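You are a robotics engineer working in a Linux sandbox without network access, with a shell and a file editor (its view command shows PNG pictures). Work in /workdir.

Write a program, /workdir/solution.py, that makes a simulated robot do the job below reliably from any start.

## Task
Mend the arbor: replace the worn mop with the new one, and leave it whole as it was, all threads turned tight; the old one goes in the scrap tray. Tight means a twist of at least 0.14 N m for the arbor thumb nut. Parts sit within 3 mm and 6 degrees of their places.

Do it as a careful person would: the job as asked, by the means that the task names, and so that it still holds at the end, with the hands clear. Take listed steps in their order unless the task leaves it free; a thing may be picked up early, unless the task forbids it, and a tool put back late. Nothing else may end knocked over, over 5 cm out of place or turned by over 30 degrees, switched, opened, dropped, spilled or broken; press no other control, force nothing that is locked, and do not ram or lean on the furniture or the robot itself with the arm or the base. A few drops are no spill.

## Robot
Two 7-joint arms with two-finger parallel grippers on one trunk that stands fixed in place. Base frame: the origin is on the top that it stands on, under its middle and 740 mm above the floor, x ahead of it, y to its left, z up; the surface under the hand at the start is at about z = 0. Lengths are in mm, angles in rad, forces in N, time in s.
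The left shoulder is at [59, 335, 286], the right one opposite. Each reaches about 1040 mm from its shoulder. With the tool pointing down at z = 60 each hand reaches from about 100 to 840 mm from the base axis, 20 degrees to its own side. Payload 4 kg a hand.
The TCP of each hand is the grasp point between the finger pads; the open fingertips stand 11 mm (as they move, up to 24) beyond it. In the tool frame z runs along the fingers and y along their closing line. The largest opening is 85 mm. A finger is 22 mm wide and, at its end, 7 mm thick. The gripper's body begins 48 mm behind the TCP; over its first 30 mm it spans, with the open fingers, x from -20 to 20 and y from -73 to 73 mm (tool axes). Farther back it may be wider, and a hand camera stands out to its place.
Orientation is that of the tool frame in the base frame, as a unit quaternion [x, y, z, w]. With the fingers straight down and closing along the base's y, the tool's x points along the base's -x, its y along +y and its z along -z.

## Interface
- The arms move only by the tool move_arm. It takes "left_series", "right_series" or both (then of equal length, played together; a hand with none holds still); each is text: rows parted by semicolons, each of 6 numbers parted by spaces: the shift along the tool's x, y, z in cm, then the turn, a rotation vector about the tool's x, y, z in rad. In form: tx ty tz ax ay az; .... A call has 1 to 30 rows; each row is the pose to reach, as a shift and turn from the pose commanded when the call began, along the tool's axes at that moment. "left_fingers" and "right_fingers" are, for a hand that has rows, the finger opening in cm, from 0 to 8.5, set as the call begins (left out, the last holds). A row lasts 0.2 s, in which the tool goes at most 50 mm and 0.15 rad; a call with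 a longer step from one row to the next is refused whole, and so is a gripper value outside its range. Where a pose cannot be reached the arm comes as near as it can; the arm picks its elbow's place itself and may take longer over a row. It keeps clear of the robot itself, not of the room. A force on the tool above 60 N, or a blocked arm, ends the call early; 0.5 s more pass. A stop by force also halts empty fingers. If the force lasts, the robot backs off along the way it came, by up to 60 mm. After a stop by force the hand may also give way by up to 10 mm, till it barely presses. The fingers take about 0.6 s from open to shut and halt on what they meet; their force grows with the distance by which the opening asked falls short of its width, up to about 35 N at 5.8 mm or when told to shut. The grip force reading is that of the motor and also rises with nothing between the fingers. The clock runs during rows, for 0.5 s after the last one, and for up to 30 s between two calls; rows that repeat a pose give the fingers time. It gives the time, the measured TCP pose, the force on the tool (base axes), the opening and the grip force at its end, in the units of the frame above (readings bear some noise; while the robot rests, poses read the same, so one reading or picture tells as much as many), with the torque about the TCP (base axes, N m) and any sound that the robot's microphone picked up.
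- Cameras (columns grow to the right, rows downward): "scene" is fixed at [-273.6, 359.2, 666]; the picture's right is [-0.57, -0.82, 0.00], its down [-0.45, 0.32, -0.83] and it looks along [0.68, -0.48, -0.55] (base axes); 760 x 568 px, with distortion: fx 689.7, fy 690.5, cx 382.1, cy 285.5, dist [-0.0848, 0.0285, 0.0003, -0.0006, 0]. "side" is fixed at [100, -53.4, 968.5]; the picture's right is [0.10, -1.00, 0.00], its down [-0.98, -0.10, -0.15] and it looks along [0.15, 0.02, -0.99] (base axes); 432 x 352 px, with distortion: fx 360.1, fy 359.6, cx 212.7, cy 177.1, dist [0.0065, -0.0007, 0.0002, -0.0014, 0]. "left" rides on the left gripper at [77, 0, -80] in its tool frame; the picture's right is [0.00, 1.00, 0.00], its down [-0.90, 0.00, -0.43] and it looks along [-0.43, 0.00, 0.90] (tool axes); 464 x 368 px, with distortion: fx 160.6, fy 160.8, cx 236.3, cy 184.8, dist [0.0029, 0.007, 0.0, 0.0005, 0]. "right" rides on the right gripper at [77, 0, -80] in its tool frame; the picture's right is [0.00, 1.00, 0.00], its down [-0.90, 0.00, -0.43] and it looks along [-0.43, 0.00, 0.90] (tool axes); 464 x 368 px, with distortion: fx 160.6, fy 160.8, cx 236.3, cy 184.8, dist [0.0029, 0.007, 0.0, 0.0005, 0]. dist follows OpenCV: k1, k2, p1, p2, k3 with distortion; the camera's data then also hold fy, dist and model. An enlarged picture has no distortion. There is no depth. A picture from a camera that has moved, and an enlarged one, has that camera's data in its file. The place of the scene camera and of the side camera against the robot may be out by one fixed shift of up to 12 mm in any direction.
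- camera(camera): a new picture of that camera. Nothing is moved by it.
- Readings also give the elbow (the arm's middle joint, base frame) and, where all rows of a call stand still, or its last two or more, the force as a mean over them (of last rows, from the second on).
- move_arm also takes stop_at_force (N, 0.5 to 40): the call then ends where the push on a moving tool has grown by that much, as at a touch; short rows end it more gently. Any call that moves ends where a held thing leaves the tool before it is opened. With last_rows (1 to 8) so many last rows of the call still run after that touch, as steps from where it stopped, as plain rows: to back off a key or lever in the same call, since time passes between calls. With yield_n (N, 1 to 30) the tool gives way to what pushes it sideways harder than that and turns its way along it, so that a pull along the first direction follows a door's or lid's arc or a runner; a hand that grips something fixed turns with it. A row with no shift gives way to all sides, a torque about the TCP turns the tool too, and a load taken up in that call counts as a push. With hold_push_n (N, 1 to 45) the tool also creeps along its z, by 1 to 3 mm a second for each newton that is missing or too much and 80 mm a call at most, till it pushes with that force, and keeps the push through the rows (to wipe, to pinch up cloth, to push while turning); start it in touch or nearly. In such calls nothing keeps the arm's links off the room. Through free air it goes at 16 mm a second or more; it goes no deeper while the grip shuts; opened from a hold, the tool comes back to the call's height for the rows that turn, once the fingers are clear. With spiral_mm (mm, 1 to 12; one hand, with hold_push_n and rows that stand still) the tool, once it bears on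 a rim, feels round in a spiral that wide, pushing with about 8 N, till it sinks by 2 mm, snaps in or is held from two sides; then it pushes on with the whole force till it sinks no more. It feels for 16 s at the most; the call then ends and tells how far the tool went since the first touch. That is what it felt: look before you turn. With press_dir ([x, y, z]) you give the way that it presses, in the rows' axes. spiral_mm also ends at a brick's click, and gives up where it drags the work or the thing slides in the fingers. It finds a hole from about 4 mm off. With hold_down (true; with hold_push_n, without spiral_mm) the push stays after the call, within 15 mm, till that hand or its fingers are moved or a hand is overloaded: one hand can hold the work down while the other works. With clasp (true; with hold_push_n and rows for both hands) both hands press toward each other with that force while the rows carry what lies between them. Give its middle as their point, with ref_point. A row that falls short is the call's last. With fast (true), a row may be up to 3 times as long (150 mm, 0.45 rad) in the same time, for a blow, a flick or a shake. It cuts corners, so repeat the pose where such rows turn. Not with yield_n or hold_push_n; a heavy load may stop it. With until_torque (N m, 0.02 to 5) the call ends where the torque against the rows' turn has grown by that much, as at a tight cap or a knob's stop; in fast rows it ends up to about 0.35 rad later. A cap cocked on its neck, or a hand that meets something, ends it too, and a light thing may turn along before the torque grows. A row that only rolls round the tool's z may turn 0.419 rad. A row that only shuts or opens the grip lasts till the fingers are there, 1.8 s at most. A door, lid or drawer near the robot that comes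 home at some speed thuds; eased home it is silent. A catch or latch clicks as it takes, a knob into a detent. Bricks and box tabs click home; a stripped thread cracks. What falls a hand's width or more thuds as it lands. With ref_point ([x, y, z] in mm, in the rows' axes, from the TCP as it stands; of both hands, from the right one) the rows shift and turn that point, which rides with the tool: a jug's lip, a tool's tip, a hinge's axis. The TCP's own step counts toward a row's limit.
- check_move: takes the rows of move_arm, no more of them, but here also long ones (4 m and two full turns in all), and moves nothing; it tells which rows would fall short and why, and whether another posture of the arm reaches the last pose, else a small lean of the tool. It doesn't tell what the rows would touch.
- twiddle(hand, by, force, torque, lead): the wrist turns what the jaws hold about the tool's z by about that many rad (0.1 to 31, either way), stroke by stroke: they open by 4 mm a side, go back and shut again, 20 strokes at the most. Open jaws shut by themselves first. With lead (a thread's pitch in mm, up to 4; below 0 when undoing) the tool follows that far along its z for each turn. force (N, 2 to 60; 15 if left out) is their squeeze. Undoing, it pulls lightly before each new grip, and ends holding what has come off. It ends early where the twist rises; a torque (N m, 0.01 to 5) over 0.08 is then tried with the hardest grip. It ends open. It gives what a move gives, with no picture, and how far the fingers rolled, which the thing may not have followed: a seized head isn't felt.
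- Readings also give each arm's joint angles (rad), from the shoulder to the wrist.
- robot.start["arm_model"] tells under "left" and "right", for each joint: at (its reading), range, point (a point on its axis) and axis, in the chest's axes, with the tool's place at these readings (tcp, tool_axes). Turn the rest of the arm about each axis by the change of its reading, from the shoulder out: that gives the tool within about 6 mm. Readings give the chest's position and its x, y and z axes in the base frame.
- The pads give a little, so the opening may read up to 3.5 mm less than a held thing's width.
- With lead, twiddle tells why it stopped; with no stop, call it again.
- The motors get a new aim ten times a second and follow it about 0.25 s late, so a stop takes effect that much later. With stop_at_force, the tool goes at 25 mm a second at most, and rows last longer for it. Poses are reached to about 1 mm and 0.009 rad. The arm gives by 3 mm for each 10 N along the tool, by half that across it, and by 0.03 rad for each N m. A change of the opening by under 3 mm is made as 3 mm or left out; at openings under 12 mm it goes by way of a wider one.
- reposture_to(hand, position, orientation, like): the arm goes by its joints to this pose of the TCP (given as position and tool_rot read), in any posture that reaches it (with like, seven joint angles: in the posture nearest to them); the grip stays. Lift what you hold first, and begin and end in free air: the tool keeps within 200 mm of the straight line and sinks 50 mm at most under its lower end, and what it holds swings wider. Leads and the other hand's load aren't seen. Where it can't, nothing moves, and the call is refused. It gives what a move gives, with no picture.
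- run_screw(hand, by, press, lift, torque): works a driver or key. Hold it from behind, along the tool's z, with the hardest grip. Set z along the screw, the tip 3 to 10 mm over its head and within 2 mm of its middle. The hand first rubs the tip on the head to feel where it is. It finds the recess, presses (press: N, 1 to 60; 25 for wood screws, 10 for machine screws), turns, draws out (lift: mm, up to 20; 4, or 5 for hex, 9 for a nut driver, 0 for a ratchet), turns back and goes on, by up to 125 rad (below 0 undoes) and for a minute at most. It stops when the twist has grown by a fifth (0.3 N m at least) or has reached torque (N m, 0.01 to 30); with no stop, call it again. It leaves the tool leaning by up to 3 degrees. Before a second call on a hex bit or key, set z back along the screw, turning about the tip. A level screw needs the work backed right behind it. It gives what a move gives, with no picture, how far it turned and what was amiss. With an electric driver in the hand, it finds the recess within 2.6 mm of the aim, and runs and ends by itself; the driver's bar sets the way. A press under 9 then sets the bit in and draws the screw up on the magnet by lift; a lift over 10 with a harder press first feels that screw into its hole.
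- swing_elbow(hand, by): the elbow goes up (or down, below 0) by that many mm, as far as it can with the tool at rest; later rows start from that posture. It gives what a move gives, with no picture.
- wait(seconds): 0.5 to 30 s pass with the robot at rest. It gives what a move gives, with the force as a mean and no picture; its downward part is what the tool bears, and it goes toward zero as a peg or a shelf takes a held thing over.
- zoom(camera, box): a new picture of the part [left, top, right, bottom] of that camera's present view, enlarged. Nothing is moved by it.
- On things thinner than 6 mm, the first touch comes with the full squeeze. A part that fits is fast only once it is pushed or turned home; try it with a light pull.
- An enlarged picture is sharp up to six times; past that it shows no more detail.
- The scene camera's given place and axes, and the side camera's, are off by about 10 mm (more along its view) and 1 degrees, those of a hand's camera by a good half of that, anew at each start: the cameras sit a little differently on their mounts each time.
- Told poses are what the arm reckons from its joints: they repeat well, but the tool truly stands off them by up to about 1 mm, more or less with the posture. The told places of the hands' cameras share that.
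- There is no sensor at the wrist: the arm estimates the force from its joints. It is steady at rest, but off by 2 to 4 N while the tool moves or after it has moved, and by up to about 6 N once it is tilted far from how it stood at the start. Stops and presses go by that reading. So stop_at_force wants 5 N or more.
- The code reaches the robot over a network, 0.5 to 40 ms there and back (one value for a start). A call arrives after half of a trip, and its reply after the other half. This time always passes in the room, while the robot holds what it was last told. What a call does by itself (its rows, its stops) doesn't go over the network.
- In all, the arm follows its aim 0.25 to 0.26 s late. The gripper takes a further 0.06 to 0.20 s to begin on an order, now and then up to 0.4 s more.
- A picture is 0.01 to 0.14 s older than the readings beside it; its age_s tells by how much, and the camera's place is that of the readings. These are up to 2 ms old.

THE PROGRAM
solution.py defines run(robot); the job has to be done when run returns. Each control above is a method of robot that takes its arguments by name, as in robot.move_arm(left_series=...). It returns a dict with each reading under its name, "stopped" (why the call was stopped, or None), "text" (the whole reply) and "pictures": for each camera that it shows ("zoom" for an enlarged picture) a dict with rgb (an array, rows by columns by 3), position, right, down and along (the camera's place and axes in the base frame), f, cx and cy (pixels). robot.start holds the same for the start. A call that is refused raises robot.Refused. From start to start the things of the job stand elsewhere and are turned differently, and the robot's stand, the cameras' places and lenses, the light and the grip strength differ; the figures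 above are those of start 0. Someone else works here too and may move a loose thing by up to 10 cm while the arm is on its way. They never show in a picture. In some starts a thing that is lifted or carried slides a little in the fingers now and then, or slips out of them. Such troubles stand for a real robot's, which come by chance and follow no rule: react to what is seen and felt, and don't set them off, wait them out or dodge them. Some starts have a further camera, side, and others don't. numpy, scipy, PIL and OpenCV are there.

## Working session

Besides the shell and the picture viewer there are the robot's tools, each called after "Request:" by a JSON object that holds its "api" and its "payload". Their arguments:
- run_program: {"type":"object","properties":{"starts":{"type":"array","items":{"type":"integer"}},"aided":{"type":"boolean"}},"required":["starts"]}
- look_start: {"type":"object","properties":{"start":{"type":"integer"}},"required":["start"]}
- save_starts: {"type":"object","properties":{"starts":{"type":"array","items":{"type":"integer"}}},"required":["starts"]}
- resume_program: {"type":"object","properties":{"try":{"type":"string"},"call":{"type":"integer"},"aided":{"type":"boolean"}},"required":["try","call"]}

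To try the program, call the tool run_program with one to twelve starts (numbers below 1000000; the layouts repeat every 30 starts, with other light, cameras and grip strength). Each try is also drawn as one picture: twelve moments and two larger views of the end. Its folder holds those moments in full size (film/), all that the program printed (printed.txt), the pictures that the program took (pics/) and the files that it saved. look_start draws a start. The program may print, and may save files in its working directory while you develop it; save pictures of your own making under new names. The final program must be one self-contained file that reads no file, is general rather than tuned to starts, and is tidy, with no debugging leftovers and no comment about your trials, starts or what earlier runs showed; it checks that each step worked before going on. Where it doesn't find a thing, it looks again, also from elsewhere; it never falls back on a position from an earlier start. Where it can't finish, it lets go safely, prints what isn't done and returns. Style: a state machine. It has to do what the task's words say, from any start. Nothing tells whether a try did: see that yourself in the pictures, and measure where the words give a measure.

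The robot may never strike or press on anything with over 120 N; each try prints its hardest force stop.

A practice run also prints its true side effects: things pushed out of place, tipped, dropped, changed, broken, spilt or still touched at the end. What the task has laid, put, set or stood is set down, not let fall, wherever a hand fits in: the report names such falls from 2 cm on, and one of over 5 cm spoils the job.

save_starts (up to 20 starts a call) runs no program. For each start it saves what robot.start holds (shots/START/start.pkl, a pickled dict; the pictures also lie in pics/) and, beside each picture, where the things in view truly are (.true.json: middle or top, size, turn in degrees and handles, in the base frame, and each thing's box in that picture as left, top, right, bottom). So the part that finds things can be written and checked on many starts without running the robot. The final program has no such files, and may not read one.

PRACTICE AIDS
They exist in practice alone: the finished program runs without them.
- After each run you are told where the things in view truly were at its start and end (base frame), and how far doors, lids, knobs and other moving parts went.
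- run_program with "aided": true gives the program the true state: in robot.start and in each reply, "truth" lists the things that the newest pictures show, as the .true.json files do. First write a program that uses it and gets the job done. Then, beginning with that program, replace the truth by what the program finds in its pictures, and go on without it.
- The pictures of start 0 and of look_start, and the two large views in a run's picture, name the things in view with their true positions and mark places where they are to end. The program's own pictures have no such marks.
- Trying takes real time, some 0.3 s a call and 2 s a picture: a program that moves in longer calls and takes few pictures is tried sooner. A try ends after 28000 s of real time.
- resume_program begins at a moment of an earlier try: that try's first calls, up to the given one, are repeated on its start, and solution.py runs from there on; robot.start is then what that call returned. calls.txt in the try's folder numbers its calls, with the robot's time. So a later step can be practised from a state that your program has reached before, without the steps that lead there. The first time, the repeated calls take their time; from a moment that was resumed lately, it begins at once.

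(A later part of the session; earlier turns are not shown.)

```bash
cd /workdir; ls; wc -l src/*.py dbg.py; cat src/00_head.py src/05_parts.py src/10_vision.py
```

```text
chk.py
dbg.py
ds.py
ed.py
explib.py
gather.py
mont.py
mounts.pkl
off.py
pics
runs
shots
showlog.py
solution.py
src
start0
summ.py
t1.py
t10.py
t11.py
t2.py
t3.py
t4.py
t5.py
t6.py
t7.py
t8.py
t9.py
   16 src/00_head.py
   30 src/05_parts.py
  222 src/10_vision.py
  160 src/20_arm.py
   92 src/30_survey.py
   38 src/35_room.py
  508 src/40_job.py
   93 dbg.py
 1159 total
"""Replace the worn mop of a polishing arbor.

The right arm unscrews the thumb nut, sets nut, collar and flange aside, lays the worn mop in
the scrap tray, builds the stack up again on the new mop and turns the nut tight. Everything
is found with that arm's hand camera, which is first calibrated on the nut.
"""
import math
from collections import Counter, namedtuple
from enum import Enum, auto

import cv2
import numpy as np
from scipy.optimize import least_squares
from scipy.spatial.transform import Rotation


# ---------------------------------------------------------------- the parts (mm)

# seat: height of its underside on the arbor; grip: the TCP's height over its underside;
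# opening: of the fingers around it; edges: what the camera sees of it (see `outline`)
Part = namedtuple("Part", "name radius height seat grip opening edges")

MOP_EDGES = (("ring", 4.6, 0), ("ring", 9.7, 0), ("ring", 14.6, 0), ("ring", 19.5, 0), ("far", 27, 0.5))
NUT = Part("thumb nut", 15, 14, 129, 26, 44,
           (("ring", 14.65, 0.5), ("near", 14.1, 0), ("ring", 4.7, 0), ("near", 14.65, 8.8)))
COLLAR = Part("collar", 10, 16, 112, 28, 38,
              (("ring", 9.85, 0.6), ("near", 9.3, 0), ("ring", 4.85, 0), ("far", 4.3, 0.6),
               ("near", 9.85, 15.3)))
FLANGE = Part("flange", 16, 8, 104, 26, 48,
              (("ring", 15.65, 0.6), ("near", 15.1, 0), ("ring", 4.85, 0), ("far", 4.3, 0.6)))
WORN_MOP = Part("worn mop", 28, 14, 90, 22, 72, MOP_EDGES)
NEW_MOP = Part("new mop", 28, 14, 90, 23, 72, MOP_EDGES)
FELT_WHEEL = Part("felt wheel", 25, 12, 66, 0, 0, (("ring", 24.6, 0.4), ("near", 9.9, 0), ("ring", 9.8, -11.5)))

OLD_STACK = (FELT_WHEEL, WORN_MOP, FLANGE, COLLAR, NUT)
NEW_STACK = (FELT_WHEEL, NEW_MOP, FLANGE, COLLAR, NUT)

SPINDLE_TIP = 140.0
SPINDLE_EDGES = (("ring", 2.95, 0), ("sides", 4, (1.5, 10)))
PITCH = 1.25
THREAD_LENGTH = 7.5                                 # from the nut's first catch to its seat
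BASE_HEIGHT = 30.0
PEG_TOP, PEG_EDGES = 19.0, (("ring", 2.7, 0), ("sides", 3, (1, 7)))
TRAY_RIM, TRAY_FLOOR = 28.0, 4.0


# ---------------------------------------------------------------- geometry

UP = np.array([0.0, 0.0, 1.0])
CAMERA_PLACE = np.array([77.0, 0.0, -80.0])         # nominal, in the tool frame
CAMERA_AXES = np.array([[0.0, 1.0, 0.0],            # right, down, along
                        [-0.9027, 0.0, -0.4303],
                        [-0.4303, 0.0, 0.9027]])


def unit(v):
    return np.asarray(v, float) / np.linalg.norm(v)


def rotation(vector):
    return Rotation.from_rotvec(vector).as_matrix()


def lean(axis):
    """The angle of an axis against the vertical, in degrees."""
    return math.degrees(math.acos(min(1.0, abs(axis[2]))))


def tool_axes(yaw, normal=UP):
    """The tool pointing against `normal`; at yaw 0 its camera is on the robot's side."""
    upright = rotation(UP * yaw) @ np.diag([-1.0, 1.0, -1.0])
    hinge = np.cross(UP, normal)
    sine = np.linalg.norm(hinge)
    if sine < 1e-6:
        return upright
    return rotation(hinge / sine * math.atan2(sine, normal[2])) @ upright


def at(xy, z):
    return np.array([xy[0], xy[1], z], float)


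class View:
    """An undistorted hand-camera picture and the tool pose that it was taken from."""

    def __init__(self, picture, tcp, mount):
        told = np.array([picture["right"], picture["down"], picture["along"]])
        self.rgb = picture["rgb"]
        self.focal = picture["f"]
        self.principal = np.array([picture["cx"], picture["cy"]])
        self.tcp = np.array(tcp, float)
        self.tool = Rotation.from_matrix(told.T @ CAMERA_AXES).as_matrix()
        self.set_mount(mount)

    def set_mount(self, mount):
        self.place, self.axes = camera_pose(self.tcp, self.tool, mount)

    def project(self, points):
        local = (np.asarray(points) - self.place) @ self.axes.T
        return self.principal + self.focal * local[..., :2] / np.maximum(local[..., 2:], 1.0)

    def scale(self, point):
        """Pixels per mm at a point."""
        return self.focal / ((point - self.place) @ self.axes[2])

    def top_view(self, corner, shape, z, cell):
        """The picture laid on the level plane z: rows run along x, columns along y."""
        i, j = np.mgrid[:shape[0], :shape[1]]
        plane = np.stack([corner[0] + i * cell, corner[1] + j * cell, np.full(i.shape, z)], -1)
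        pixels = self.project(plane).astype(np.float32)
        image = self.rgb.astype(np.float32)
        shrink = cell * self.scale(plane[shape[0] // 2, shape[1] // 2])
        if shrink > 1.3:
            image = cv2.GaussianBlur(image, (0, 0), min(3.0, 0.4 * shrink))
        top = cv2.remap(image, pixels, None, cv2.INTER_LINEAR, borderMode=cv2.BORDER_REPLICATE)
        return top, self.shows(pixels)

    def shows(self, pixels):
        return np.all((pixels >= 1) & (pixels <= np.array(self.rgb.shape[1::-1]) - 2), -1)


def camera_pose(tcp, tool, mount):
    """Place and axes of the hand camera; `mount` is its shift and turn off the nominal."""
    return tcp + tool @ (CAMERA_PLACE + mount[:3]), CAMERA_AXES @ rotation(mount[3:]).T @ tool.T


# ---------------------------------------------------------------- finding round parts by their edges

Fit = namedtuple("Fit", "top axis score")


def outline(edges, top, axis, eye):
    """Points and tangents of the edges of a round part, as seen from `eye`.

    An edge is (kind, radius, depth under the top face): a whole "ring", the "near" or
    "far" half of one, or the two "sides" of the wall between two depths.
    """
    towards = eye - top
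    front = unit(towards - axis * (towards @ axis) + 1e-6)
    side = np.cross(axis, front)
    points, tangents = [], []
    for kind, radius, depth in edges:
        if kind == "sides":
            depths = np.arange(depth[0], depth[1], 0.7)[:, None]
            for sign in (-1, 1):
                points.append(top + sign * radius * side - depths * axis)
                tangents.append(np.tile(axis, (len(depths), 1)))
            continue
        start, span = {"ring": (0, 360), "near": (-75, 150), "far": (100, 160)}[kind]
        count = int(np.clip(radius * 8, 48, 120) * span / 360)
        angle = np.radians(start + span * (np.arange(count) + 0.5) / count)[:, None]
        points.append(top - depth * axis + radius * (np.cos(angle) * front + np.sin(angle) * side))
        tangents.append(np.cos(angle) * side - np.sin(angle) * front)
    return np.vstack(points), np.vstack(tangents)


def edge_field(image, blur):
    """Edge strength (0 to 1) times the doubled edge direction, as a complex number a pixel."""
    tone = cv2.GaussianBlur(np.log(image.astype(np.float32) + 12), (0, 0), blur)
    across = cv2.Sobel(tone, cv2.CV_32F, 1, 0) / 8
    down = cv2.Sobel(tone, cv2.CV_32F, 0, 1) / 8
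    field = np.sum((across + 1j * down) ** 2, -1)
    size = np.abs(field)
    floor = max(0.04 / blur, 2.5 * math.sqrt(np.percentile(size, 35)))
    return field / (size + 1e-9) * (size / (size + floor ** 2))


def search_level(view, edges, around, reach, count=1):
    """The likeliest places of an upright part whose top lies level with `around`."""
    radius = max(edge[1] for edge in edges)
    cell = max(0.3, 1.0 / view.scale(around), reach / 250)
    points, tangents = outline(edges, around, UP, view.place)

    def on_plane(p):
        rays = p - view.place
        return (view.place + rays * (around[2] - view.place[2]) / rays[:, 2:] - around)[:, :2] / cell

    spots = on_plane(points)
    along = on_plane(points + 0.1 * tangents) - spots
    normal = (along[:, 0] - 1j * along[:, 1]) / np.hypot(*along.T)
    half = int(np.abs(spots).max()) + 2
    kernel = np.zeros((2 * half + 1,) * 2, complex)
    np.add.at(kernel, tuple((np.round(spots).astype(int) + half).T), normal ** 2 / len(spots))

    size = int(reach / cell) + half
    corner = around[:2] - size * cell
    top, seen = view.top_view(corner, (2 * size + 1,) * 2, around[2], cell)
    field = edge_field(top, 1.0) * seen
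    score = sum(cv2.filter2D(f.astype(np.float32), -1, k.astype(np.float32))
                for f, k in ((field.real, kernel.real), (field.imag, kernel.imag)))
    score = cv2.GaussianBlur(score, (0, 0), max(0.6, 0.025 * radius / cell))[half:-half, half:-half]
    found = []
    for _ in range(count):
        i, j = np.unravel_index(score.argmax(), score.shape)
        found.append(Fit(at(corner + (np.array([i, j]) + half) * cell, around[2]), UP, float(score[i, j])))
        cv2.circle(score, (int(j), int(i)), int(max(3.0, 0.3 * radius) / cell), -1.0, -1)
    return found


def refine(view, edges, top, axis, freedom, slack=1.0, visible=None):
    """Pull the part's outline onto the picture's edges.

    `freedom` holds how far (mm) the top may go along the base's x, y and z, and how far (rad)
    the axis may lean; `slack` is how far (mm) the outline may be off to begin with.
    """
    if not hasattr(view, "field"):
        view.field = edge_field(view.rgb, 1.0)
    top, axis = np.array(top, float), unit(axis)
    stiffness = 1.0 / np.maximum(np.array([*freedom, freedom[3]]), 1e-5) ** 2
    moved = np.zeros(5)
    score = 0.0
    for spread in np.r_[np.geomspace(max(1.0, slack * view.scale(top)), 0.9, 9), 0.9, 0.9]:
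        points, tangents = outline(edges, top, axis, view.place)
        pixels = view.project(points)
        keep = view.shows(pixels) & (visible(points) if visible else True)
        if keep.sum() < 0.4 * len(points):
            return Fit(top, axis, 0.0)
        points, tangents, pixels = points[keep], tangents[keep], pixels[keep]
        along = view.project(points + 0.05 * tangents) - pixels
        normal = along[:, ::-1] * [1, -1] / np.hypot(*along.T)[:, None]

        offsets = np.linspace(-2.5, 2.5, 21) * spread
        probes = (pixels[:, None] + offsets[None, :, None] * normal[:, None]).astype(np.float32)
        found = (cv2.remap(view.field.real, probes, None, cv2.INTER_LINEAR)
                 + 1j * cv2.remap(view.field.imag, probes, None, cv2.INTER_LINEAR))
        match = np.maximum(0, (found * (normal[:, :1] - 1j * normal[:, 1:]) ** 2).real)
        score = float(match[:, 10].mean())
        pull = match ** 2 * np.exp(-0.5 * (offsets / spread) ** 2)
        weight = pull.max(1)
        error = (pull @ offsets) / (pull.sum(1) + 1e-6)

        hinges = [unit(np.cross(axis, [0.3, 1, 0.1]))]
        hinges.append(np.cross(axis, hinges[0]))
        motions = [np.broadcast_to(e, points.shape) for e in np.eye(3)]
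        motions += [np.cross(hinge, points - top) for hinge in hinges]
        slope = np.stack([((view.project(points + 0.01 * m) - pixels) * normal).sum(1) / 0.01
                          for m in motions], 1)
        weighted = slope.T * weight / (10 * spread ** 2)
        step = np.linalg.solve(weighted @ slope + np.diag(stiffness),
                               weighted @ (1.6 * error) - stiffness * moved)
        moved += step
        top = top + step[:3]
        axis = rotation(step[3] * hinges[0] + step[4] * hinges[1]) @ axis
    return Fit(top, axis, score)


def solve_mount(sightings, height):
    """The camera's mount and the place of one fixed point, from views of that point.

    A sighting is (view, the point in that camera's axes). Returns the mount, the point and
    the miss of each sighting in mm.
    """
    def misses(x):
        out = []
        for view, seen in sightings:
            place, axes = camera_pose(view.tcp, view.tool, x[:6])
            miss = axes @ (at(x[6:], height) - place) - seen
            ray = unit(seen)
            out.append(miss - 0.9 * ray * (miss @ ray))
        return np.array(out)

    def residuals(x):
        return np.r_[misses(x).ravel() / 0.25, x[:3] / 12, x[3:6] / 0.02]

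    view, seen = sightings[0]
    first = np.r_[np.zeros(6), (view.place + view.axes.T @ seen)[:2]]
    x = least_squares(residuals, first, loss="soft_l1", x_scale=[1, 1, 1, 0.01, 0.01, 0.01, 1, 1]).x
    return x[:6], at(x[6:], height), np.linalg.norm(misses(x), axis=1)
```

```bash
cd /workdir; cat src/20_arm.py src/30_survey.py src/35_room.py
```

```text
# ---------------------------------------------------------------- the arm and its camera

SHOULDER = np.array([59.0, -335.0])                 # the right one; the right arm does the work
OVERVIEW = np.array([300.0, 30.0, 300.0])
ROLL_STEP = 0.2


def series(rows):
    return ";".join(" ".join(f"{value:.5f}" for value in row) for row in rows)


def turn_between(axes, other):
    """The turn from one set of tool axes to another, as a rotation vector about the first."""
    return Rotation.from_matrix(axes.T @ other).as_rotvec()


def bearing(point, shoulder=SHOULDER):
    return math.atan2(point[1] - shoulder[1], point[0] - shoulder[0])


def yaw_range(point):
    """The yaws that the wrist can take over a point."""
    return bearing(point) - math.radians(350), bearing(point) - math.radians(25)


class Arm:
    """The right arm. Rows count from the commanded pose, so that pose is tracked as `aim`."""

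    def __init__(self, robot):
        self.robot = robot
        self.lens = robot.start["pictures"]["right"]
        self.mount = np.zeros(6)
        self.yaw = 0.0
        self.read(robot.start)
        self.adopt_measured()

    def read(self, reply):
        self.position = np.array(reply["right_position"], float)
        self.axes = Rotation.from_quat(reply["right_tool_rot"]).as_matrix()
        self.force = np.array(reply["right_wrist_force"], float)
        self.twist = reply["right_moment"][2]
        self.gap = reply["right_finger_gap"]
        self.stopped = reply["stopped"]

    def set_aim(self, position, yaw, normal):
        self.aim, self.yaw, self.normal = np.array(position, float), yaw, unit(normal)
        self.aim_axes = tool_axes(self.yaw, self.normal)

    def adopt_measured(self):
        normal = -self.axes[:, 2]
        self.set_aim(self.position, self.yaw - turn_between(tool_axes(self.yaw, normal), self.axes)[2], normal)

    def call(self, rows, opening=None, **options):
        if opening is not None:
            options["right_fingers"] = round(opening / 10, 2)
        self.read(self.robot.move_arm(right_series=series(rows), **options))

    def move(self, position, yaw=None, normal=None, step=45.0, rest=0, **options):
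        """Go to a pose along a straight line. False if the tool did not get there.

        With `rest` it then stands still for so many rows, and has to be in free air.
        """
        start = np.r_[self.aim, self.yaw, self.normal]
        way = np.r_[position, self.yaw if yaw is None else yaw,
                    self.normal if normal is None else normal] - start
        turn = abs(way[3]) + np.linalg.norm(way[4:])
        count = max(1, math.ceil(np.linalg.norm(way[:3]) / step), math.ceil(turn / 0.135))
        poses = [start + way * min(1.0, (i + 1) / count) for i in range(count + rest)]
        for batch in np.array_split(poses, math.ceil(len(poses) / (21 if turn > 2.8 else 30))):
            self.call([np.r_[self.aim_axes.T @ (pose[:3] - self.aim) / 10,
                             turn_between(self.aim_axes, tool_axes(pose[3], unit(pose[4:])))]
                       for pose in batch], **options)
            end = batch[-1]
            if self.stopped:
                end = start + way * ((self.position - start[:3]) @ way[:3]) / max(way[:3] @ way[:3], 1e-6)
            self.set_aim(end[:3], end[3], end[4:])
            if self.stopped:
                if "row's line" not in self.stopped:
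                    self.adopt_measured()
                return False
        return self.follow_measured() if rest else True

    def follow_measured(self):
        """Keep the tracked aim from drifting, without taking over the scatter of one landing."""
        miss, twist = self.position - self.aim, turn_between(self.aim_axes, self.axes)
        if np.linalg.norm(miss) > 3 or np.linalg.norm(twist) > 0.03:
            self.adopt_measured()
            return False
        self.aim = self.aim + 0.3 * miss
        self.aim_axes = self.aim_axes @ rotation(0.25 * twist)
        return True

    def roll(self, angle, step=ROLL_STEP, rest=0, **options):
        """Turn about the tool's z, counter-clockwise from above, by less than a full turn."""
        count = max(1, math.ceil(abs(angle) / step))
        turns = angle * np.minimum(1, np.arange(1, count + rest + 1) / count)
        done = 0.0
        for batch in np.array_split(turns, math.ceil(len(turns) / 30)):
            self.call([[0, 0, 0, 0, 0, done - turn] for turn in batch], **options)
            turned = batch[-1] - done
            if self.stopped:
                halfway = self.aim_axes @ rotation([0, 0, -turned / 2])
                turned = turned / 2 - turn_between(halfway, self.axes)[2]
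            self.yaw += turned
            self.aim_axes = self.aim_axes @ rotation([0, 0, -turned])
            done += turned
            if self.stopped:
                return False
        return True

    def grip(self, opening):
        self.call([np.zeros(6)], opening=opening)

    def unfold(self):
        """Go to the overview pose in the plain posture, from which the whole table is in reach."""
        self.move(at(self.aim, max(self.aim[2], 230)))
        self.move(OVERVIEW + [0, -60, 20], rest=1)
        heading = bearing(OVERVIEW)
        self.read(self.robot.reposture_to(
            hand="right", position=OVERVIEW.tolist(), orientation=[0.0, 1.0, 0.0, 0.0],
            like=[heading, 0.35, 0.0, 1.45, 0.0, 1.35, math.pi - heading]))
        self.set_aim(OVERVIEW, 0.0, UP)
        self.move(OVERVIEW, rest=1)

    def zoom(self, box):
        reply = self.robot.zoom(camera="right", box=[int(round(side)) for side in box])
        return View(reply["pictures"]["zoom"], self.position, self.mount)

    def look(self, points, radius):
        """An enlarged picture of all that lies within `radius` of the points."""
        place, axes = camera_pose(self.position, self.axes, self.mount)
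        local = (np.atleast_2d(points) - place) @ axes.T
        depth = np.maximum(local[:, 2:], 20.0)
        pixels = [self.lens["cx"], self.lens["cy"]] + self.lens["f"] * local[:, :2] / depth
        margin = self.lens["f"] * radius * np.linalg.norm(local, axis=1, keepdims=True) / depth ** 2
        low, high = (pixels - margin).min(0), (pixels + margin).max(0)
        frame = np.array(self.lens["rgb"].shape[1::-1])
        half = frame / 2 * np.clip(np.max((high - low) / frame), 1 / 6, 1)
        middle = np.clip((low + high) / 2, half, frame - half)
        return self.zoom([*(middle - half), *(middle + half)])


def park_left_hand(robot):
    """Draw the idle hand back from the work and out to its own side, elbow and all."""
    shoulder = SHOULDER * [1, -1]
    start = np.array(robot.start["left_position"])
    axes = Rotation.from_quat(robot.start["left_tool_rot"]).as_matrix()
    corners = [start, [345, start[1], 290], [320, 580, 290], [200, 640, 290]]
    places = np.vstack([np.linspace(a, b, count + 1)[1:] for a, b, count in zip(corners, corners[1:], (6, 17, 6))])
    reply = robot.move_arm(left_series=series(
        np.r_[axes.T @ (place - start) / 10, axes.T @ UP * (bearing(place, shoulder) - bearing(start, shoulder))]
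        for place in places))
    try:
        robot.reposture_to(hand="left", position=reply["left_position"], orientation=reply["left_tool_rot"],
                           like=[-bearing(places[-1], shoulder), 0.25, 0.0, 1.7, 0.0, 1.2,
                                 math.pi + bearing(start, shoulder)])
    except robot.Refused:
        pass


# ---------------------------------------------------------------- the table from above

class TableMap:
    """The table in cells, sorted by colour. Rows run along x, columns along y."""

    CORNER, SHAPE, CELL, LEVEL = np.array([60.0, -540.0]), (290, 580), 2.0, 10.0
    TILES = ([0, 0, 260, 210], [204, 0, 464, 210])  # of the hand camera, clear of the fingers

    def __init__(self, views):
        self.eye = views[0].place
        self.seen = np.zeros(self.SHAPE, bool)
        tone = np.zeros(self.SHAPE + (3,))
        for view in views:
            top, seen = view.top_view(self.CORNER, self.SHAPE, self.LEVEL, self.CELL)
            top, overlap = np.log(top + 3), seen & self.seen
            if overlap.any():
                top += np.median((tone - top)[overlap], 0)
            tone[seen & ~self.seen] = top[seen & ~self.seen]
            self.seen |= seen
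        red, green, blue = np.moveaxis(tone, -1, 0)
        colour = np.stack([red - green, blue - green, green], -1)
        self.colour = colour - np.median(colour[self.seen], 0)
        redder, bluer, lighter = np.moveaxis(self.colour, -1, 0)
        greener = np.exp(lighter) * (1 - np.exp(blue - green))      # glare leaves this as it is
        greener -= np.median(greener[self.seen])

        self.green = self.seen & (red < green - 0.04) & (greener > 0.17)
        self.red = self.seen & (red > green + 0.45) & (red > blue + 0.45)
        self.bare = (self.seen & ~self.green
                     & (np.abs(redder) < 0.16) & (np.abs(bluer) < 0.17) & (np.abs(lighter) < 0.65))
        self.coloured_like = {
            NEW_MOP: (np.abs(red - green - 0.03) < 0.11) & (red < blue + 0.33) & (lighter > 0.25),
            WORN_MOP: (redder > 0.22) & (bluer > -0.35) & (lighter < 0.25) & ~self.red,
            FLANGE: (redder > 0.11) & (redder < 0.4) & (bluer > -0.05) & (lighter > -0.6),
            COLLAR: (lighter < -0.6) & ~self.red,
            NUT: (redder > 0.25) & (bluer < -0.36) & ~self.red}

    def point(self, cell, z):
        """The place at height z that shows in a cell."""
        ray = at(self.CORNER + np.asarray(cell) * self.CELL, self.LEVEL) - self.eye
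        return self.eye + ray * (z - self.eye[2]) / ray[2]

    def behind(self, point):
        """The place on the table that a raised point hides."""
        return self.eye + (point - self.eye) * (self.LEVEL - self.eye[2]) / (point[2] - self.eye[2])

    def share(self, mask, outer, inner=0.0):
        """How much of a disc or ring about each cell lies in the mask."""
        reach = int(outer / self.CELL)
        radius = np.hypot(*np.mgrid[-reach:reach + 1, -reach:reach + 1]) * self.CELL
        disc = ((radius <= outer) & (radius >= inner)).astype(np.float32)
        return cv2.filter2D(mask.astype(np.float32), -1, disc / disc.sum())

    def peaks(self, score, least, z, apart, count=3):
        found = []
        while len(found) < count and score.max() > least:
            cell = np.unravel_index(score.argmax(), score.shape)
            found.append(self.point(cell, z))
            cv2.circle(score, (int(cell[1]), int(cell[0])), int(apart / self.CELL), 0.0, -1)
        return found

    def arbors(self):
        """Green plates with something standing in the middle, the likeliest first."""
        score = (self.share(self.green, 62, 30) + 0.3 * self.share(~self.green & ~self.bare, 25)
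                 - self.share(self.green, 100, 75) - self.share(self.coloured_like[NEW_MOP] & self.seen, 100, 75))
        return self.peaks(score, 0.45, BASE_HEIGHT, 90)

    def blots(self, part):
        """Patches of a loose part's colour and size, the likeliest first."""
        mask, size = self.coloured_like[part] & self.seen, part.radius
        score = (self.share(mask, 0.9 * size, 0.45 * size) - self.share(mask | ~self.seen, size + 16, size + 7)
                 - self.share(self.coloured_like[NEW_MOP] & self.seen, size + 45, size + 25))
        return self.peaks(score, 0.25, part.height + 4, size + 15, count=4)

    def tray(self):
        """The middle of the red tray, if all of it shows."""
        solid = (self.share(self.red, 6) > 0.5).astype(np.uint8)
        count, labels, stats, _ = cv2.connectedComponentsWithStats(solid)
        if count < 2:
            return None
        cells = np.argwhere(labels == 1 + stats[1:, cv2.CC_STAT_AREA].argmax())
        middle, size, _ = cv2.minAreaRect(cells.astype(np.float32))
        return self.point(middle, 0.75 * TRAY_RIM) if min(size) * self.CELL > 110 else None

    def free_spots(self):
        """Places on the bare table, each with its distance from anything else."""
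        bare = cv2.medianBlur(self.bare.astype(np.uint8), 3)
        room = cv2.distanceTransform(bare, cv2.DIST_L2, 5)[::3, ::3] * self.CELL
        cells = np.argwhere(room > 25)
        return self.CORNER + cells * 3 * self.CELL, room[tuple(cells.T)]


# ---------------------------------------------------------------- room for the hand

HAND = np.array([[0, -62], [0, -30], [0, 0], [0, 30], [0, 62], [77, -32], [77, 0], [77, 32]])
HAND_RADIUS = 24.0                                  # discs that cover its body and camera (tool x, y)
ROBOT_FEET = [(0, 0, 95), (60, 335, 65), (60, -335, 65)]        # x, y, radius
WRIST_LENGTH, WRIST_REACH = 310.0, 245.0            # the wrist can't come nearer to the shoulder


def distance(a, b):
    return np.linalg.norm(np.asarray(a)[..., :2] - np.asarray(b)[..., :2], axis=-1)


def reach_normal(point):
    """The tool's lean that brings a point on the table within reach: none, but near the shoulder."""
    sine = np.clip((WRIST_REACH - distance(point, SHOULDER)) / WRIST_LENGTH, 0, 0.45)
    return at(unit(point[:2] - SHOULDER) * sine, math.sqrt(1 - sine ** 2))


def choose_yaw(point, opening, tall, low=(), axis=UP, shunned=(), liked=0.0):
    """A yaw at which the hand clears the `tall` things and the fingers the `low` ones.

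    Things are (x, y, radius). Around a leaning `axis` the fingers close level.
    """
    def cost(yaw):
        plan = tool_axes(yaw)[:2, :2]
        total = abs(yaw - liked) + 20 * abs(axis[:2] @ plan[:, 1])
        for thing in tall:
            room = distance(point[:2] + HAND @ plan.T, thing).min() - thing[2] - HAND_RADIUS
            total += 0.5 * max(0, 15 - room)
        for thing in low:
            beyond = np.abs((thing[:2] - point[:2]) @ plan) - [11, opening / 2 + 8]
            total += 0.5 * max(0, 4 + thing[2] - beyond.max())
        return total + sum(4 * max(0, 1 - abs(math.sin(yaw - other)) / 0.7) for other in shunned)

    first, last = yaw_range(point)
    return min([np.clip(liked, first, last), *np.linspace(first, last, 45)], key=cost)
```

```bash
cd /workdir; cat src/40_job.py
```

```text
# ---------------------------------------------------------------- the job

TRAVEL = 200.0                                      # TCP height at which a held part clears the spindle
OVER_ARBOR = 185.0                                  # and at which the empty fingers clear the nut
OVER_PART = 55.0                                    # over a loose part's top, to look at it
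SURVEY_POSES = (OVERVIEW, np.array([380.0, 190.0, 300.0]), np.array([380.0, -120.0, 300.0]))
CALIBRATION_VIEWS = (((0, 0, 90), 0), ((0, 70, 60), 0), ((60, 0, 60), 0), ((0, -70, 60), 0),
                     ((0, 0, 45), 0), ((0, 0, 45), -math.pi))   # the nut in the tool frame; turn
LEANS = [UP] + [unit([0.25 * x, 0.25 * y, 1]) for x, y in ((1, 0), (0, 1), (-1, 0), (0, -1))]
GOOD_FIT = 0.5
SETBACKS = 3                                        # allowed for each state and part


class State(Enum):
    START = auto()
    FIND_ARBOR = auto()
    CALIBRATE = auto()
    PLAN = auto()
    LOCATE = auto()
    SEARCH = auto()
    GRASP = auto()
    UNSCREW = auto()
    LIFT = auto()
    SET_DOWN = auto()
    FIT_ON = auto()
    SCREW_DOWN = auto()
    TIGHTEN = auto()
    CHECK_SEAT = auto()
    LOST = auto()
    INSPECT = auto()
    GIVE_UP = auto()
    DONE = auto()


class Job:
    """What is known of the work, and one method for each state; each returns the next state."""

    def __init__(self, robot):
        self.robot = robot
        self.arm = Arm(robot)
        self.state = State.START
        self.table = None                           # the latest survey
        self.arbor = None                           # x, y of the spindle
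        self.stack = list(OLD_STACK)                # what is on it, from below
        self.lying = {}                             # loose parts, as last seen
        self.part = NUT                             # the one being worked on
        self.shunned = []                           # yaws at which it could not be gripped
        self.pegs = []
        self.nut_rise = 0.0                         # of the nut over its seat
        self.calibrated = self.holding = self.scrapped = self.tight = False
        self.setbacks = Counter()

    def run(self):
        while self.state is not State.DONE:
            self.state = getattr(self, self.state.name.lower())()

    def retry(self, state, trouble):
        print(f"{self.part.name}: {trouble}")
        self.setbacks[self.state, self.part] += 1
        return state if self.setbacks[self.state, self.part] <= SETBACKS else State.GIVE_UP

    # ------------------------------------------------------------ moving

    def travel(self, place, yaw, normal=UP, opening=None):
        """Go up, across and down to a pose in free air. False if something was in the way."""
        arm = self.arm
        height = max(place[2], TRAVEL)
        if distance(place, arm.aim) > 12 or abs(yaw - arm.yaw) > 0.2:
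            if arm.aim[2] < TRAVEL - 1:
                arm.move(at(arm.aim, TRAVEL))
            if not arm.move(at(place, height), yaw, normal, rest=1, opening=opening) and not arm.stopped:
                arm.unfold()
                arm.move(at(place, height), yaw, normal, rest=1)
        if place[2] < arm.aim[2] - 20 and not arm.move(place, yaw, normal, step=5, opening=opening, stop_at_force=12):
            arm.move(at(arm.aim, height))
            return False
        return arm.move(place, yaw, normal, rest=1, opening=opening)

    def arbor_yaw(self):
        return yaw_range(self.arbor)[1]

    def table_yaw(self, point, **wishes):
        others = [at(fit.top, part.radius) for part, fit in self.lying.items() if part is not self.part]
        return choose_yaw(point, self.part.opening, ROBOT_FEET + [(*self.arbor, 30)], self.pegs + others,
                          shunned=self.shunned, **wishes)

    def grips_part(self):
        return -4.5 < self.arm.gap - 2 * self.part.radius < 1.0

    # ------------------------------------------------------------ looking

    def map_from(self, place):
        self.travel(place, min(0.0, yaw_range(place)[1]), opening=None if self.holding else 85)
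        return TableMap([self.arm.zoom(tile) for tile in TableMap.TILES])

    def sight(self, part, around, leaning=False):
        """The part's top, as seen close to `around`, or None; with the picture."""
        view = self.arm.look(around, part.radius + 16)
        guess = search_level(view, part.edges, around, 14)[0]
        fit = max((refine(view, part.edges, guess.top, axis, (8, 8, 10, 0.3 * leaning), slack=1.2)
                   for axis in (LEANS if leaning else [UP])), key=lambda fit: fit.score)
        note("sight", part.name, around, guess.score, fit, warmth(view, fit))
        good = fit.score > GOOD_FIT and (warmth(view, fit) > 0.5) == (part not in (COLLAR, FLANGE))
        return (fit if good else None), view

    def sight_at_height(self, part, around, tolerance=5.5):
        """The place of an upright part whose top should be level with `around`, or None."""
        fit, view = self.sight(part, around)
        if fit is None or abs(fit.top[2] - around[2]) > tolerance:
            return None
        ray = fit.top - view.place
        return view.place + ray * (around[2] - view.place[2]) / ray[2]

    def sight_stack(self):
        """Look whether the uppermost part is on its seat, and note where the arbor stands."""
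        part = self.stack[-1]
        top = self.sight_at_height(part, at(self.arbor, self.underside(part) + part.height))
        if top is not None:
            self.arbor = top[:2]
        return top is not None

    def underside(self, part):
        return part.seat + (self.nut_rise if part is NUT else 0)

    def sight_held(self):
        """The middle of the held part's underside and its axis, in the tool frame, or None."""
        arm, part = self.arm, self.part
        fit, view = self.sight(part, arm.position + arm.axes[:, 2] * (part.grip - part.height), leaning=True)
        if fit is None:
            return None
        held = view.tool.T @ (fit.top - part.height * fit.axis - view.tcp), view.tool.T @ fit.axis
        note("held", part.name, view.tool.T @ (fit.top - view.tcp), held)
        return held

    # ------------------------------------------------------------ states: getting ready

    def start(self):
        park_left_hand(self.robot)
        self.arm.unfold()
        return State.FIND_ARBOR

    def find_arbor(self):
        part = self.stack[-1]
        for pose in SURVEY_POSES:
            self.table = self.map_from(pose)
            for base in self.table.arbors():
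                self.arbor = base[:2]
                top = at(base, self.underside(part) + part.height)
                self.travel(at(base, 230) - tool_axes(self.arbor_yaw())[:, 0] * 35 * self.holding, self.arbor_yaw())
                view = self.arm.look(top, part.radius + 45)
                guess = search_level(view, part.edges, top, 40)[0]
                fit = refine(view, part.edges, guess.top, UP, (8, 8, 15, 0), slack=1.5)
                note("arbor", base, guess, fit)
                if fit.score > GOOD_FIT:
                    self.arbor = guess.top[:2]
                    return State.PLAN if self.calibrated else State.CALIBRATE
        return self.retry(State.FIND_ARBOR, "the arbor is not in sight")

    def calibrate(self):
        arm, yaw, sightings = self.arm, self.arbor_yaw(), []
        top = at(self.arbor, NUT.seat + NUT.height)
        for offset, turn in CALIBRATION_VIEWS:
            self.travel(top - tool_axes(yaw + turn) @ offset + 12 * UP, yaw + turn)
            view = arm.look(top, 32)
            fit = search_level(view, NUT.edges, top, 16)[0]
            for slack in (1.5, 1.0):
                fit = refine(view, NUT.edges, fit.top, UP, (8, 8, 15, 0), slack)
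            if fit.score < GOOD_FIT:
                break
            sightings.append((view, view.axes @ (fit.top - view.place)))
            arm.mount, top, misses = solve_mount(sightings, top[2])
        if len(sightings) < len(CALIBRATION_VIEWS) or misses.max() > 1.5 or np.abs(arm.mount[:3]).max() > 30:
            arm.mount = np.zeros(6)
            return self.retry(State.FIND_ARBOR, "its views do not agree")
        note("mount", arm.mount[:3], np.degrees(arm.mount[3:]), top, misses)
        self.arbor, self.calibrated = top[:2], True
        self.table = self.map_from(OVERVIEW)
        return State.PLAN

    def plan(self):
        if self.holding:
            return State.FIT_ON if self.belongs_next(self.part) else State.SET_DOWN
        if tuple(self.stack) != NEW_STACK[:len(self.stack)]:
            part = self.stack[-1]
        elif not self.scrapped:
            part = WORN_MOP
        elif tuple(self.stack) != NEW_STACK:
            part = NEW_STACK[len(self.stack)]
        elif not self.tight:
            part = NUT
        else:
            return State.INSPECT
        if part is not self.part:
            self.part, self.shunned, self.pegs = part, [], []
        return State.LOCATE

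    def belongs_next(self, part):
        return (*self.stack, part) == NEW_STACK[:len(self.stack) + 1]

    # ------------------------------------------------------------ states: taking a part

    def locate(self):
        part = self.part
        if part in self.stack:
            self.travel(at(self.arbor, OVER_ARBOR), self.arbor_yaw(), opening=part.opening)
            return State.GRASP if self.sight_stack() else self.retry(State.FIND_ARBOR, "not where it was")
        if part not in self.lying:
            return State.SEARCH
        if not self.approach(self.lying.pop(part).top):
            return self.retry(State.SEARCH, "not where it was")
        return State.GRASP

    def approach(self, top):
        """Bring the open hand over a loose part, turned so that it can be gripped."""
        arm, part = self.arm, self.part
        yaw = self.table_yaw(top)
        for _ in range(4):
            if not self.travel(top + OVER_PART * UP, yaw, reach_normal(top), part.opening):
                return False
            fit, view = self.sight(part, top, leaning=True)
            if fit is None:
                return False
            if lean(fit.axis) < 5:
                fit = fit._replace(axis=UP)
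            if part.radius > 20:
                self.pegs += find_pegs(view, part, fit)
            yaw = self.table_yaw(fit.top, axis=fit.axis, liked=arm.yaw)
            settled = distance(fit.top, top) < 6 and abs(yaw - arm.yaw) < 0.3
            top = fit.top
            if settled:
                break
        self.lying[part], self.grasp_yaw = fit, yaw
        return True

    def search(self):
        for pose in SURVEY_POSES:
            self.table = self.map_from(pose)
            for top in self.table.blots(self.part):
                taken = [at(fit.top, 20) for fit in self.lying.values()]
                taken += [at(self.table.behind(at(self.arbor, z)), 35) for z in (70, 100, 130)]
                taken += [(x, y, radius + 30) for x, y, radius in ROBOT_FEET]
                note("blot", top, min(distance(top, other) - other[2] for other in taken))
                if all(distance(top, other) > other[2] for other in taken) and self.approach(top):
                    return State.PLAN
        return self.retry(State.SEARCH, "not in sight")

    def grasp(self):
        arm, part = self.arm, self.part
        if part in self.stack:
            place, yaw, normal = at(self.arbor, self.underside(part) + part.grip), arm.yaw, UP
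        else:
            fit, yaw = self.lying[part], self.grasp_yaw
            normal = fit.axis if lean(fit.axis) else reach_normal(fit.top)
            place = fit.top + (part.grip - part.height) * normal
        above = place + normal * (arm.aim[2] - place[2]) / normal[2]
        arm.move(above, yaw, normal)
        arm.move(place + 12 * normal, step=5, stop_at_force=8) and arm.move(place, step=2, stop_at_force=7)
        if np.linalg.norm(arm.position - place) < 3:
            arm.move(place, rest=1)
            arm.grip(0)
            if self.grips_part():
                self.sight_held()
                if part is NUT and part in self.stack:
                    return State.UNSCREW if WORN_MOP in self.stack else State.SCREW_DOWN
                return State.LIFT
            arm.grip(part.opening)
        arm.move(above, step=10)
        self.shunned.append(yaw)
        return self.retry(State.LOCATE, "the fingers did not get round it")

    def nut_comes_free(self):
        """Pull lightly: a nut that is off its thread follows the hand."""
        arm, start = self.arm, self.arm.aim
        before = arm.position[2]
        arm.move(start + 4.5 * UP, step=1.5)
        if arm.position[2] - before > 2.5 and self.grips_part():
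            return True
        arm.move(start)
        return False

    def regrip_nut(self, yaw):
        arm = self.arm
        arm.grip(NUT.opening)
        arm.roll(yaw - arm.yaw, rest=1)
        arm.follow_measured()
        arm.move(at(self.arbor, self.underside(NUT) + NUT.grip), rest=1)
        arm.grip(0)
        return self.grips_part()

    def unscrew(self):
        arm = self.arm
        first, last = yaw_range(self.arbor)
        for _ in range(12):
            if not self.regrip_nut(first):
                break
            arm.roll(last - first)
            self.nut_rise = min(THREAD_LENGTH, self.nut_rise + PITCH * (arm.yaw - first) / math.tau)
            if self.nut_comes_free():
                self.nut_rise = THREAD_LENGTH
                return State.LIFT
        self.let_go()
        return self.retry(State.LOCATE, "it does not come off")

    def let_go(self):
        self.arm.grip(self.part.opening)
        self.holding = False
        self.arm.move(self.arm.aim + 40 * self.arm.normal, step=10)

    def slide_to(self, z, step, force):
        """Slide the held part along the spindle, easing off sideways where it binds."""
        arm = self.arm
        for _ in range(4):
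            if arm.move(at(arm.aim, z), step=step, stop_at_force=force):
                return True
            if not self.grips_part():
                break
            arm.move(arm.aim + at(np.clip(0.12 * arm.force, -1, 1), 0))
        return False

    def lift(self):
        arm, part = self.arm, self.part
        if part in self.stack:
            if not self.slide_to(SPINDLE_TIP + part.grip + 8, 4, 12) and self.grips_part():
                self.let_go()
                return self.retry(State.LOCATE, "it binds on the spindle")
            self.stack.pop()
        else:
            arm.move(arm.aim + 25 * arm.normal, step=8)
            del self.lying[part]
        arm.move(at(arm.aim, TRAVEL), step=25)
        self.holding = True
        return State.PLAN if self.grips_part() else State.LOST

    # ------------------------------------------------------------ states: putting it down or on

    def free_spot(self):
        spots, room = self.table.free_spots()
        for part, fit in self.lying.items():
            room = np.minimum(room, distance(spots, fit.top) - part.radius)
        away = distance(spots, self.arbor)
        cost = (0.05 * away + np.maximum(0, 58 - room) + np.maximum(0, 115 - away) + np.maximum(0, spots[:, 0] - 420)
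                + np.maximum(0, 190 - distance(spots, [0, 0])) + 3 * np.maximum(0, 255 - distance(spots, SHOULDER)))
        return at(spots[cost.argmin()], 0) if len(spots) else None

    def find_tray(self):
        """The middle of the tray's floor, from a fresh look close by."""
        tray = self.table.tray()
        for pose in (None, *SURVEY_POSES):
            if pose is not None:
                self.table = self.map_from(pose)
                tray = self.table.tray()
            if tray is not None:
                tray = self.map_from(at(tray + [45, 0, 0], TRAVEL)).tray()
            if tray is not None:
                return at(tray, TRAY_FLOOR)
        return None

    def set_down(self):
        arm, part = self.arm, self.part
        spot = self.find_tray() if part is WORN_MOP else self.free_spot()
        if spot is None:
            self.table = self.map_from(OVERVIEW)
            return self.retry(State.SET_DOWN, "no place for it is in sight")
        normal = reach_normal(spot)
        place = spot + part.grip * normal
        if self.travel(place + 14 * UP, self.table_yaw(spot), normal) and self.grips_part():
            arm.move(place - 7 * UP, step=1, stop_at_force=5)
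            if self.grips_part():
                self.let_go()
                return self.check_laid(spot + part.height * UP)
        if not self.grips_part():
            return State.LOST
        self.table = self.map_from(OVERVIEW)
        return self.retry(State.SET_DOWN, "its place is taken")

    def check_laid(self, top):
        part = self.part
        found = self.sight_at_height(part, top)
        if found is None:
            return State.LOST
        self.lying[part] = Fit(found, UP, 1.0)
        if part is WORN_MOP:
            self.scrapped = True
        return State.PLAN

    def fit_on(self):
        arm, part, yaw = self.arm, self.part, self.arbor_yaw()
        self.travel(at(self.arbor, TRAVEL - 5) - 35 * tool_axes(yaw)[:, 0], yaw)
        if not self.grips_part():
            return State.LOST
        if not self.sight_stack():
            return self.retry(State.FIND_ARBOR, "the arbor has moved")
        tip = at(self.arbor, SPINDLE_TIP)
        fit = refine(arm.look(tip, 15), SPINDLE_EDGES, tip, UP, (1.5, 1.5, 0, 0))
        note("tip", tip, fit)
        if fit.score > GOOD_FIT and distance(fit.top, tip) < 1.5:
            tip = fit.top
        held = self.sight_held()
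        if held is None:
            return self.retry(State.SET_DOWN, "it sits badly in the fingers")
        hole, axis = held
        normal = UP
        if lean(axis) > 4:
            normal = tool_axes(yaw) @ axis * [-1, -1, 1]
        touch = tip - tool_axes(yaw, normal) @ hole
        seat = touch - UP * (SPINDLE_TIP - part.seat - THREAD_LENGTH * (part is NUT))
        arm.move(touch + 15 * UP, yaw, normal)
        arm.move(touch + 4 * UP, step=5, rest=2)
        arm.move(touch - 7 * UP, step=1, stop_at_force=6)
        note("entered", touch[2] - arm.position[2])
        if arm.position[2] < touch[2] - 2 and part is not NUT:
            self.slide_to(seat[2] + 4, 3, 10) and arm.move(at(arm.aim, seat[2] - 6), step=1, stop_at_force=7)
        note("seated", arm.position[2] - seat[2])
        if not self.grips_part():
            return State.LOST
        if arm.position[2] > seat[2] + 1.7:
            self.slide_to(touch[2] + 8, 4, 12)
            return self.retry(State.FIT_ON, "it caught on the spindle")
        self.stack.append(part)
        self.holding = False
        if part is NUT:
            self.nut_rise = THREAD_LENGTH
            return State.SCREW_DOWN
        self.let_go()
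        return State.CHECK_SEAT

    def check_seat(self):
        self.travel(at(self.arbor, OVER_ARBOR), self.arbor_yaw())
        if self.sight_stack():
            return State.PLAN
        return State.GIVE_UP

    def screw_down(self):
        arm = self.arm
        first, last = yaw_range(self.arbor)
        engaged = False
        for _ in range(12):
            if not engaged:
                arm.move(arm.aim - 1.5 * UP)
            start = arm.yaw
            ran_free = arm.roll(first - start, until_torque=0.15)
            self.nut_rise = max(0.0, self.nut_rise - PITCH * (start - arm.yaw) / math.tau)
            if not ran_free:
                return State.TIGHTEN
            if not engaged:
                arm.move(at(arm.aim, arm.position[2]))
                engaged = not self.nut_comes_free()
            if not self.regrip_nut(last):
                break
        self.let_go()
        return self.retry(State.LOCATE, "it does not run down")

    def tighten(self):
        arm = self.arm
        for _ in range(3):
            arm.roll(0.0, rest=2)
        self.regrip_nut(self.arbor_yaw() - 2)
        for _ in range(14):
            arm.roll(-0.04, rest=2)
            if abs(arm.twist) > 0.4:
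                break
        self.tight = True
        self.nut_rise = 0.0
        self.let_go()
        return State.CHECK_SEAT

    def lost(self):
        part, below = self.part, self.stack[-1]
        self.holding = False
        self.lying.pop(part, None)
        if self.belongs_next(part) or (*self.stack, part) == OLD_STACK[:len(self.stack) + 1]:
            self.stack.append(part)
            self.travel(at(self.arbor, TRAVEL), self.arbor_yaw(), opening=85)
            if self.sight_stack():
                return self.retry(State.PLAN, "it slipped out onto the spindle")
            self.stack.pop()
        return self.retry(State.SEARCH, "it slipped out")

    # ------------------------------------------------------------ states: the end

    def inspect(self):
        self.travel(OVERVIEW, 0.0, opening=85)
        print("done")
        return State.DONE

    def give_up(self):
        print("not done", [part.name for part in self.stack])
        return State.DONE


def warmth(view, fit):
    """How much redder than blue a part's top is, round its hole."""
    pixels = view.project(outline([("far", 7.3, 0), ("near", 7.3, 0)], fit.top, fit.axis, view.place)[0])
    pixels = np.clip(pixels, 0, np.array(view.rgb.shape[1::-1]) - 1).astype(int)
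    red, _, blue = np.median(view.rgb[pixels[:, 1], pixels[:, 0]], 0) + 8
    return math.log(red / blue)


def find_pegs(view, part, fit):
    """Pegs of the board that show beside a part, as (x, y, radius)."""
    found = search_level(view, PEG_EDGES, at(fit.top, PEG_TOP), 50, count=12)
    return [at(peg.top, 3) for peg in found if peg.score > 0.48 and distance(peg.top, fit.top) > part.radius]


def run(robot):
    Job(robot).run()
```

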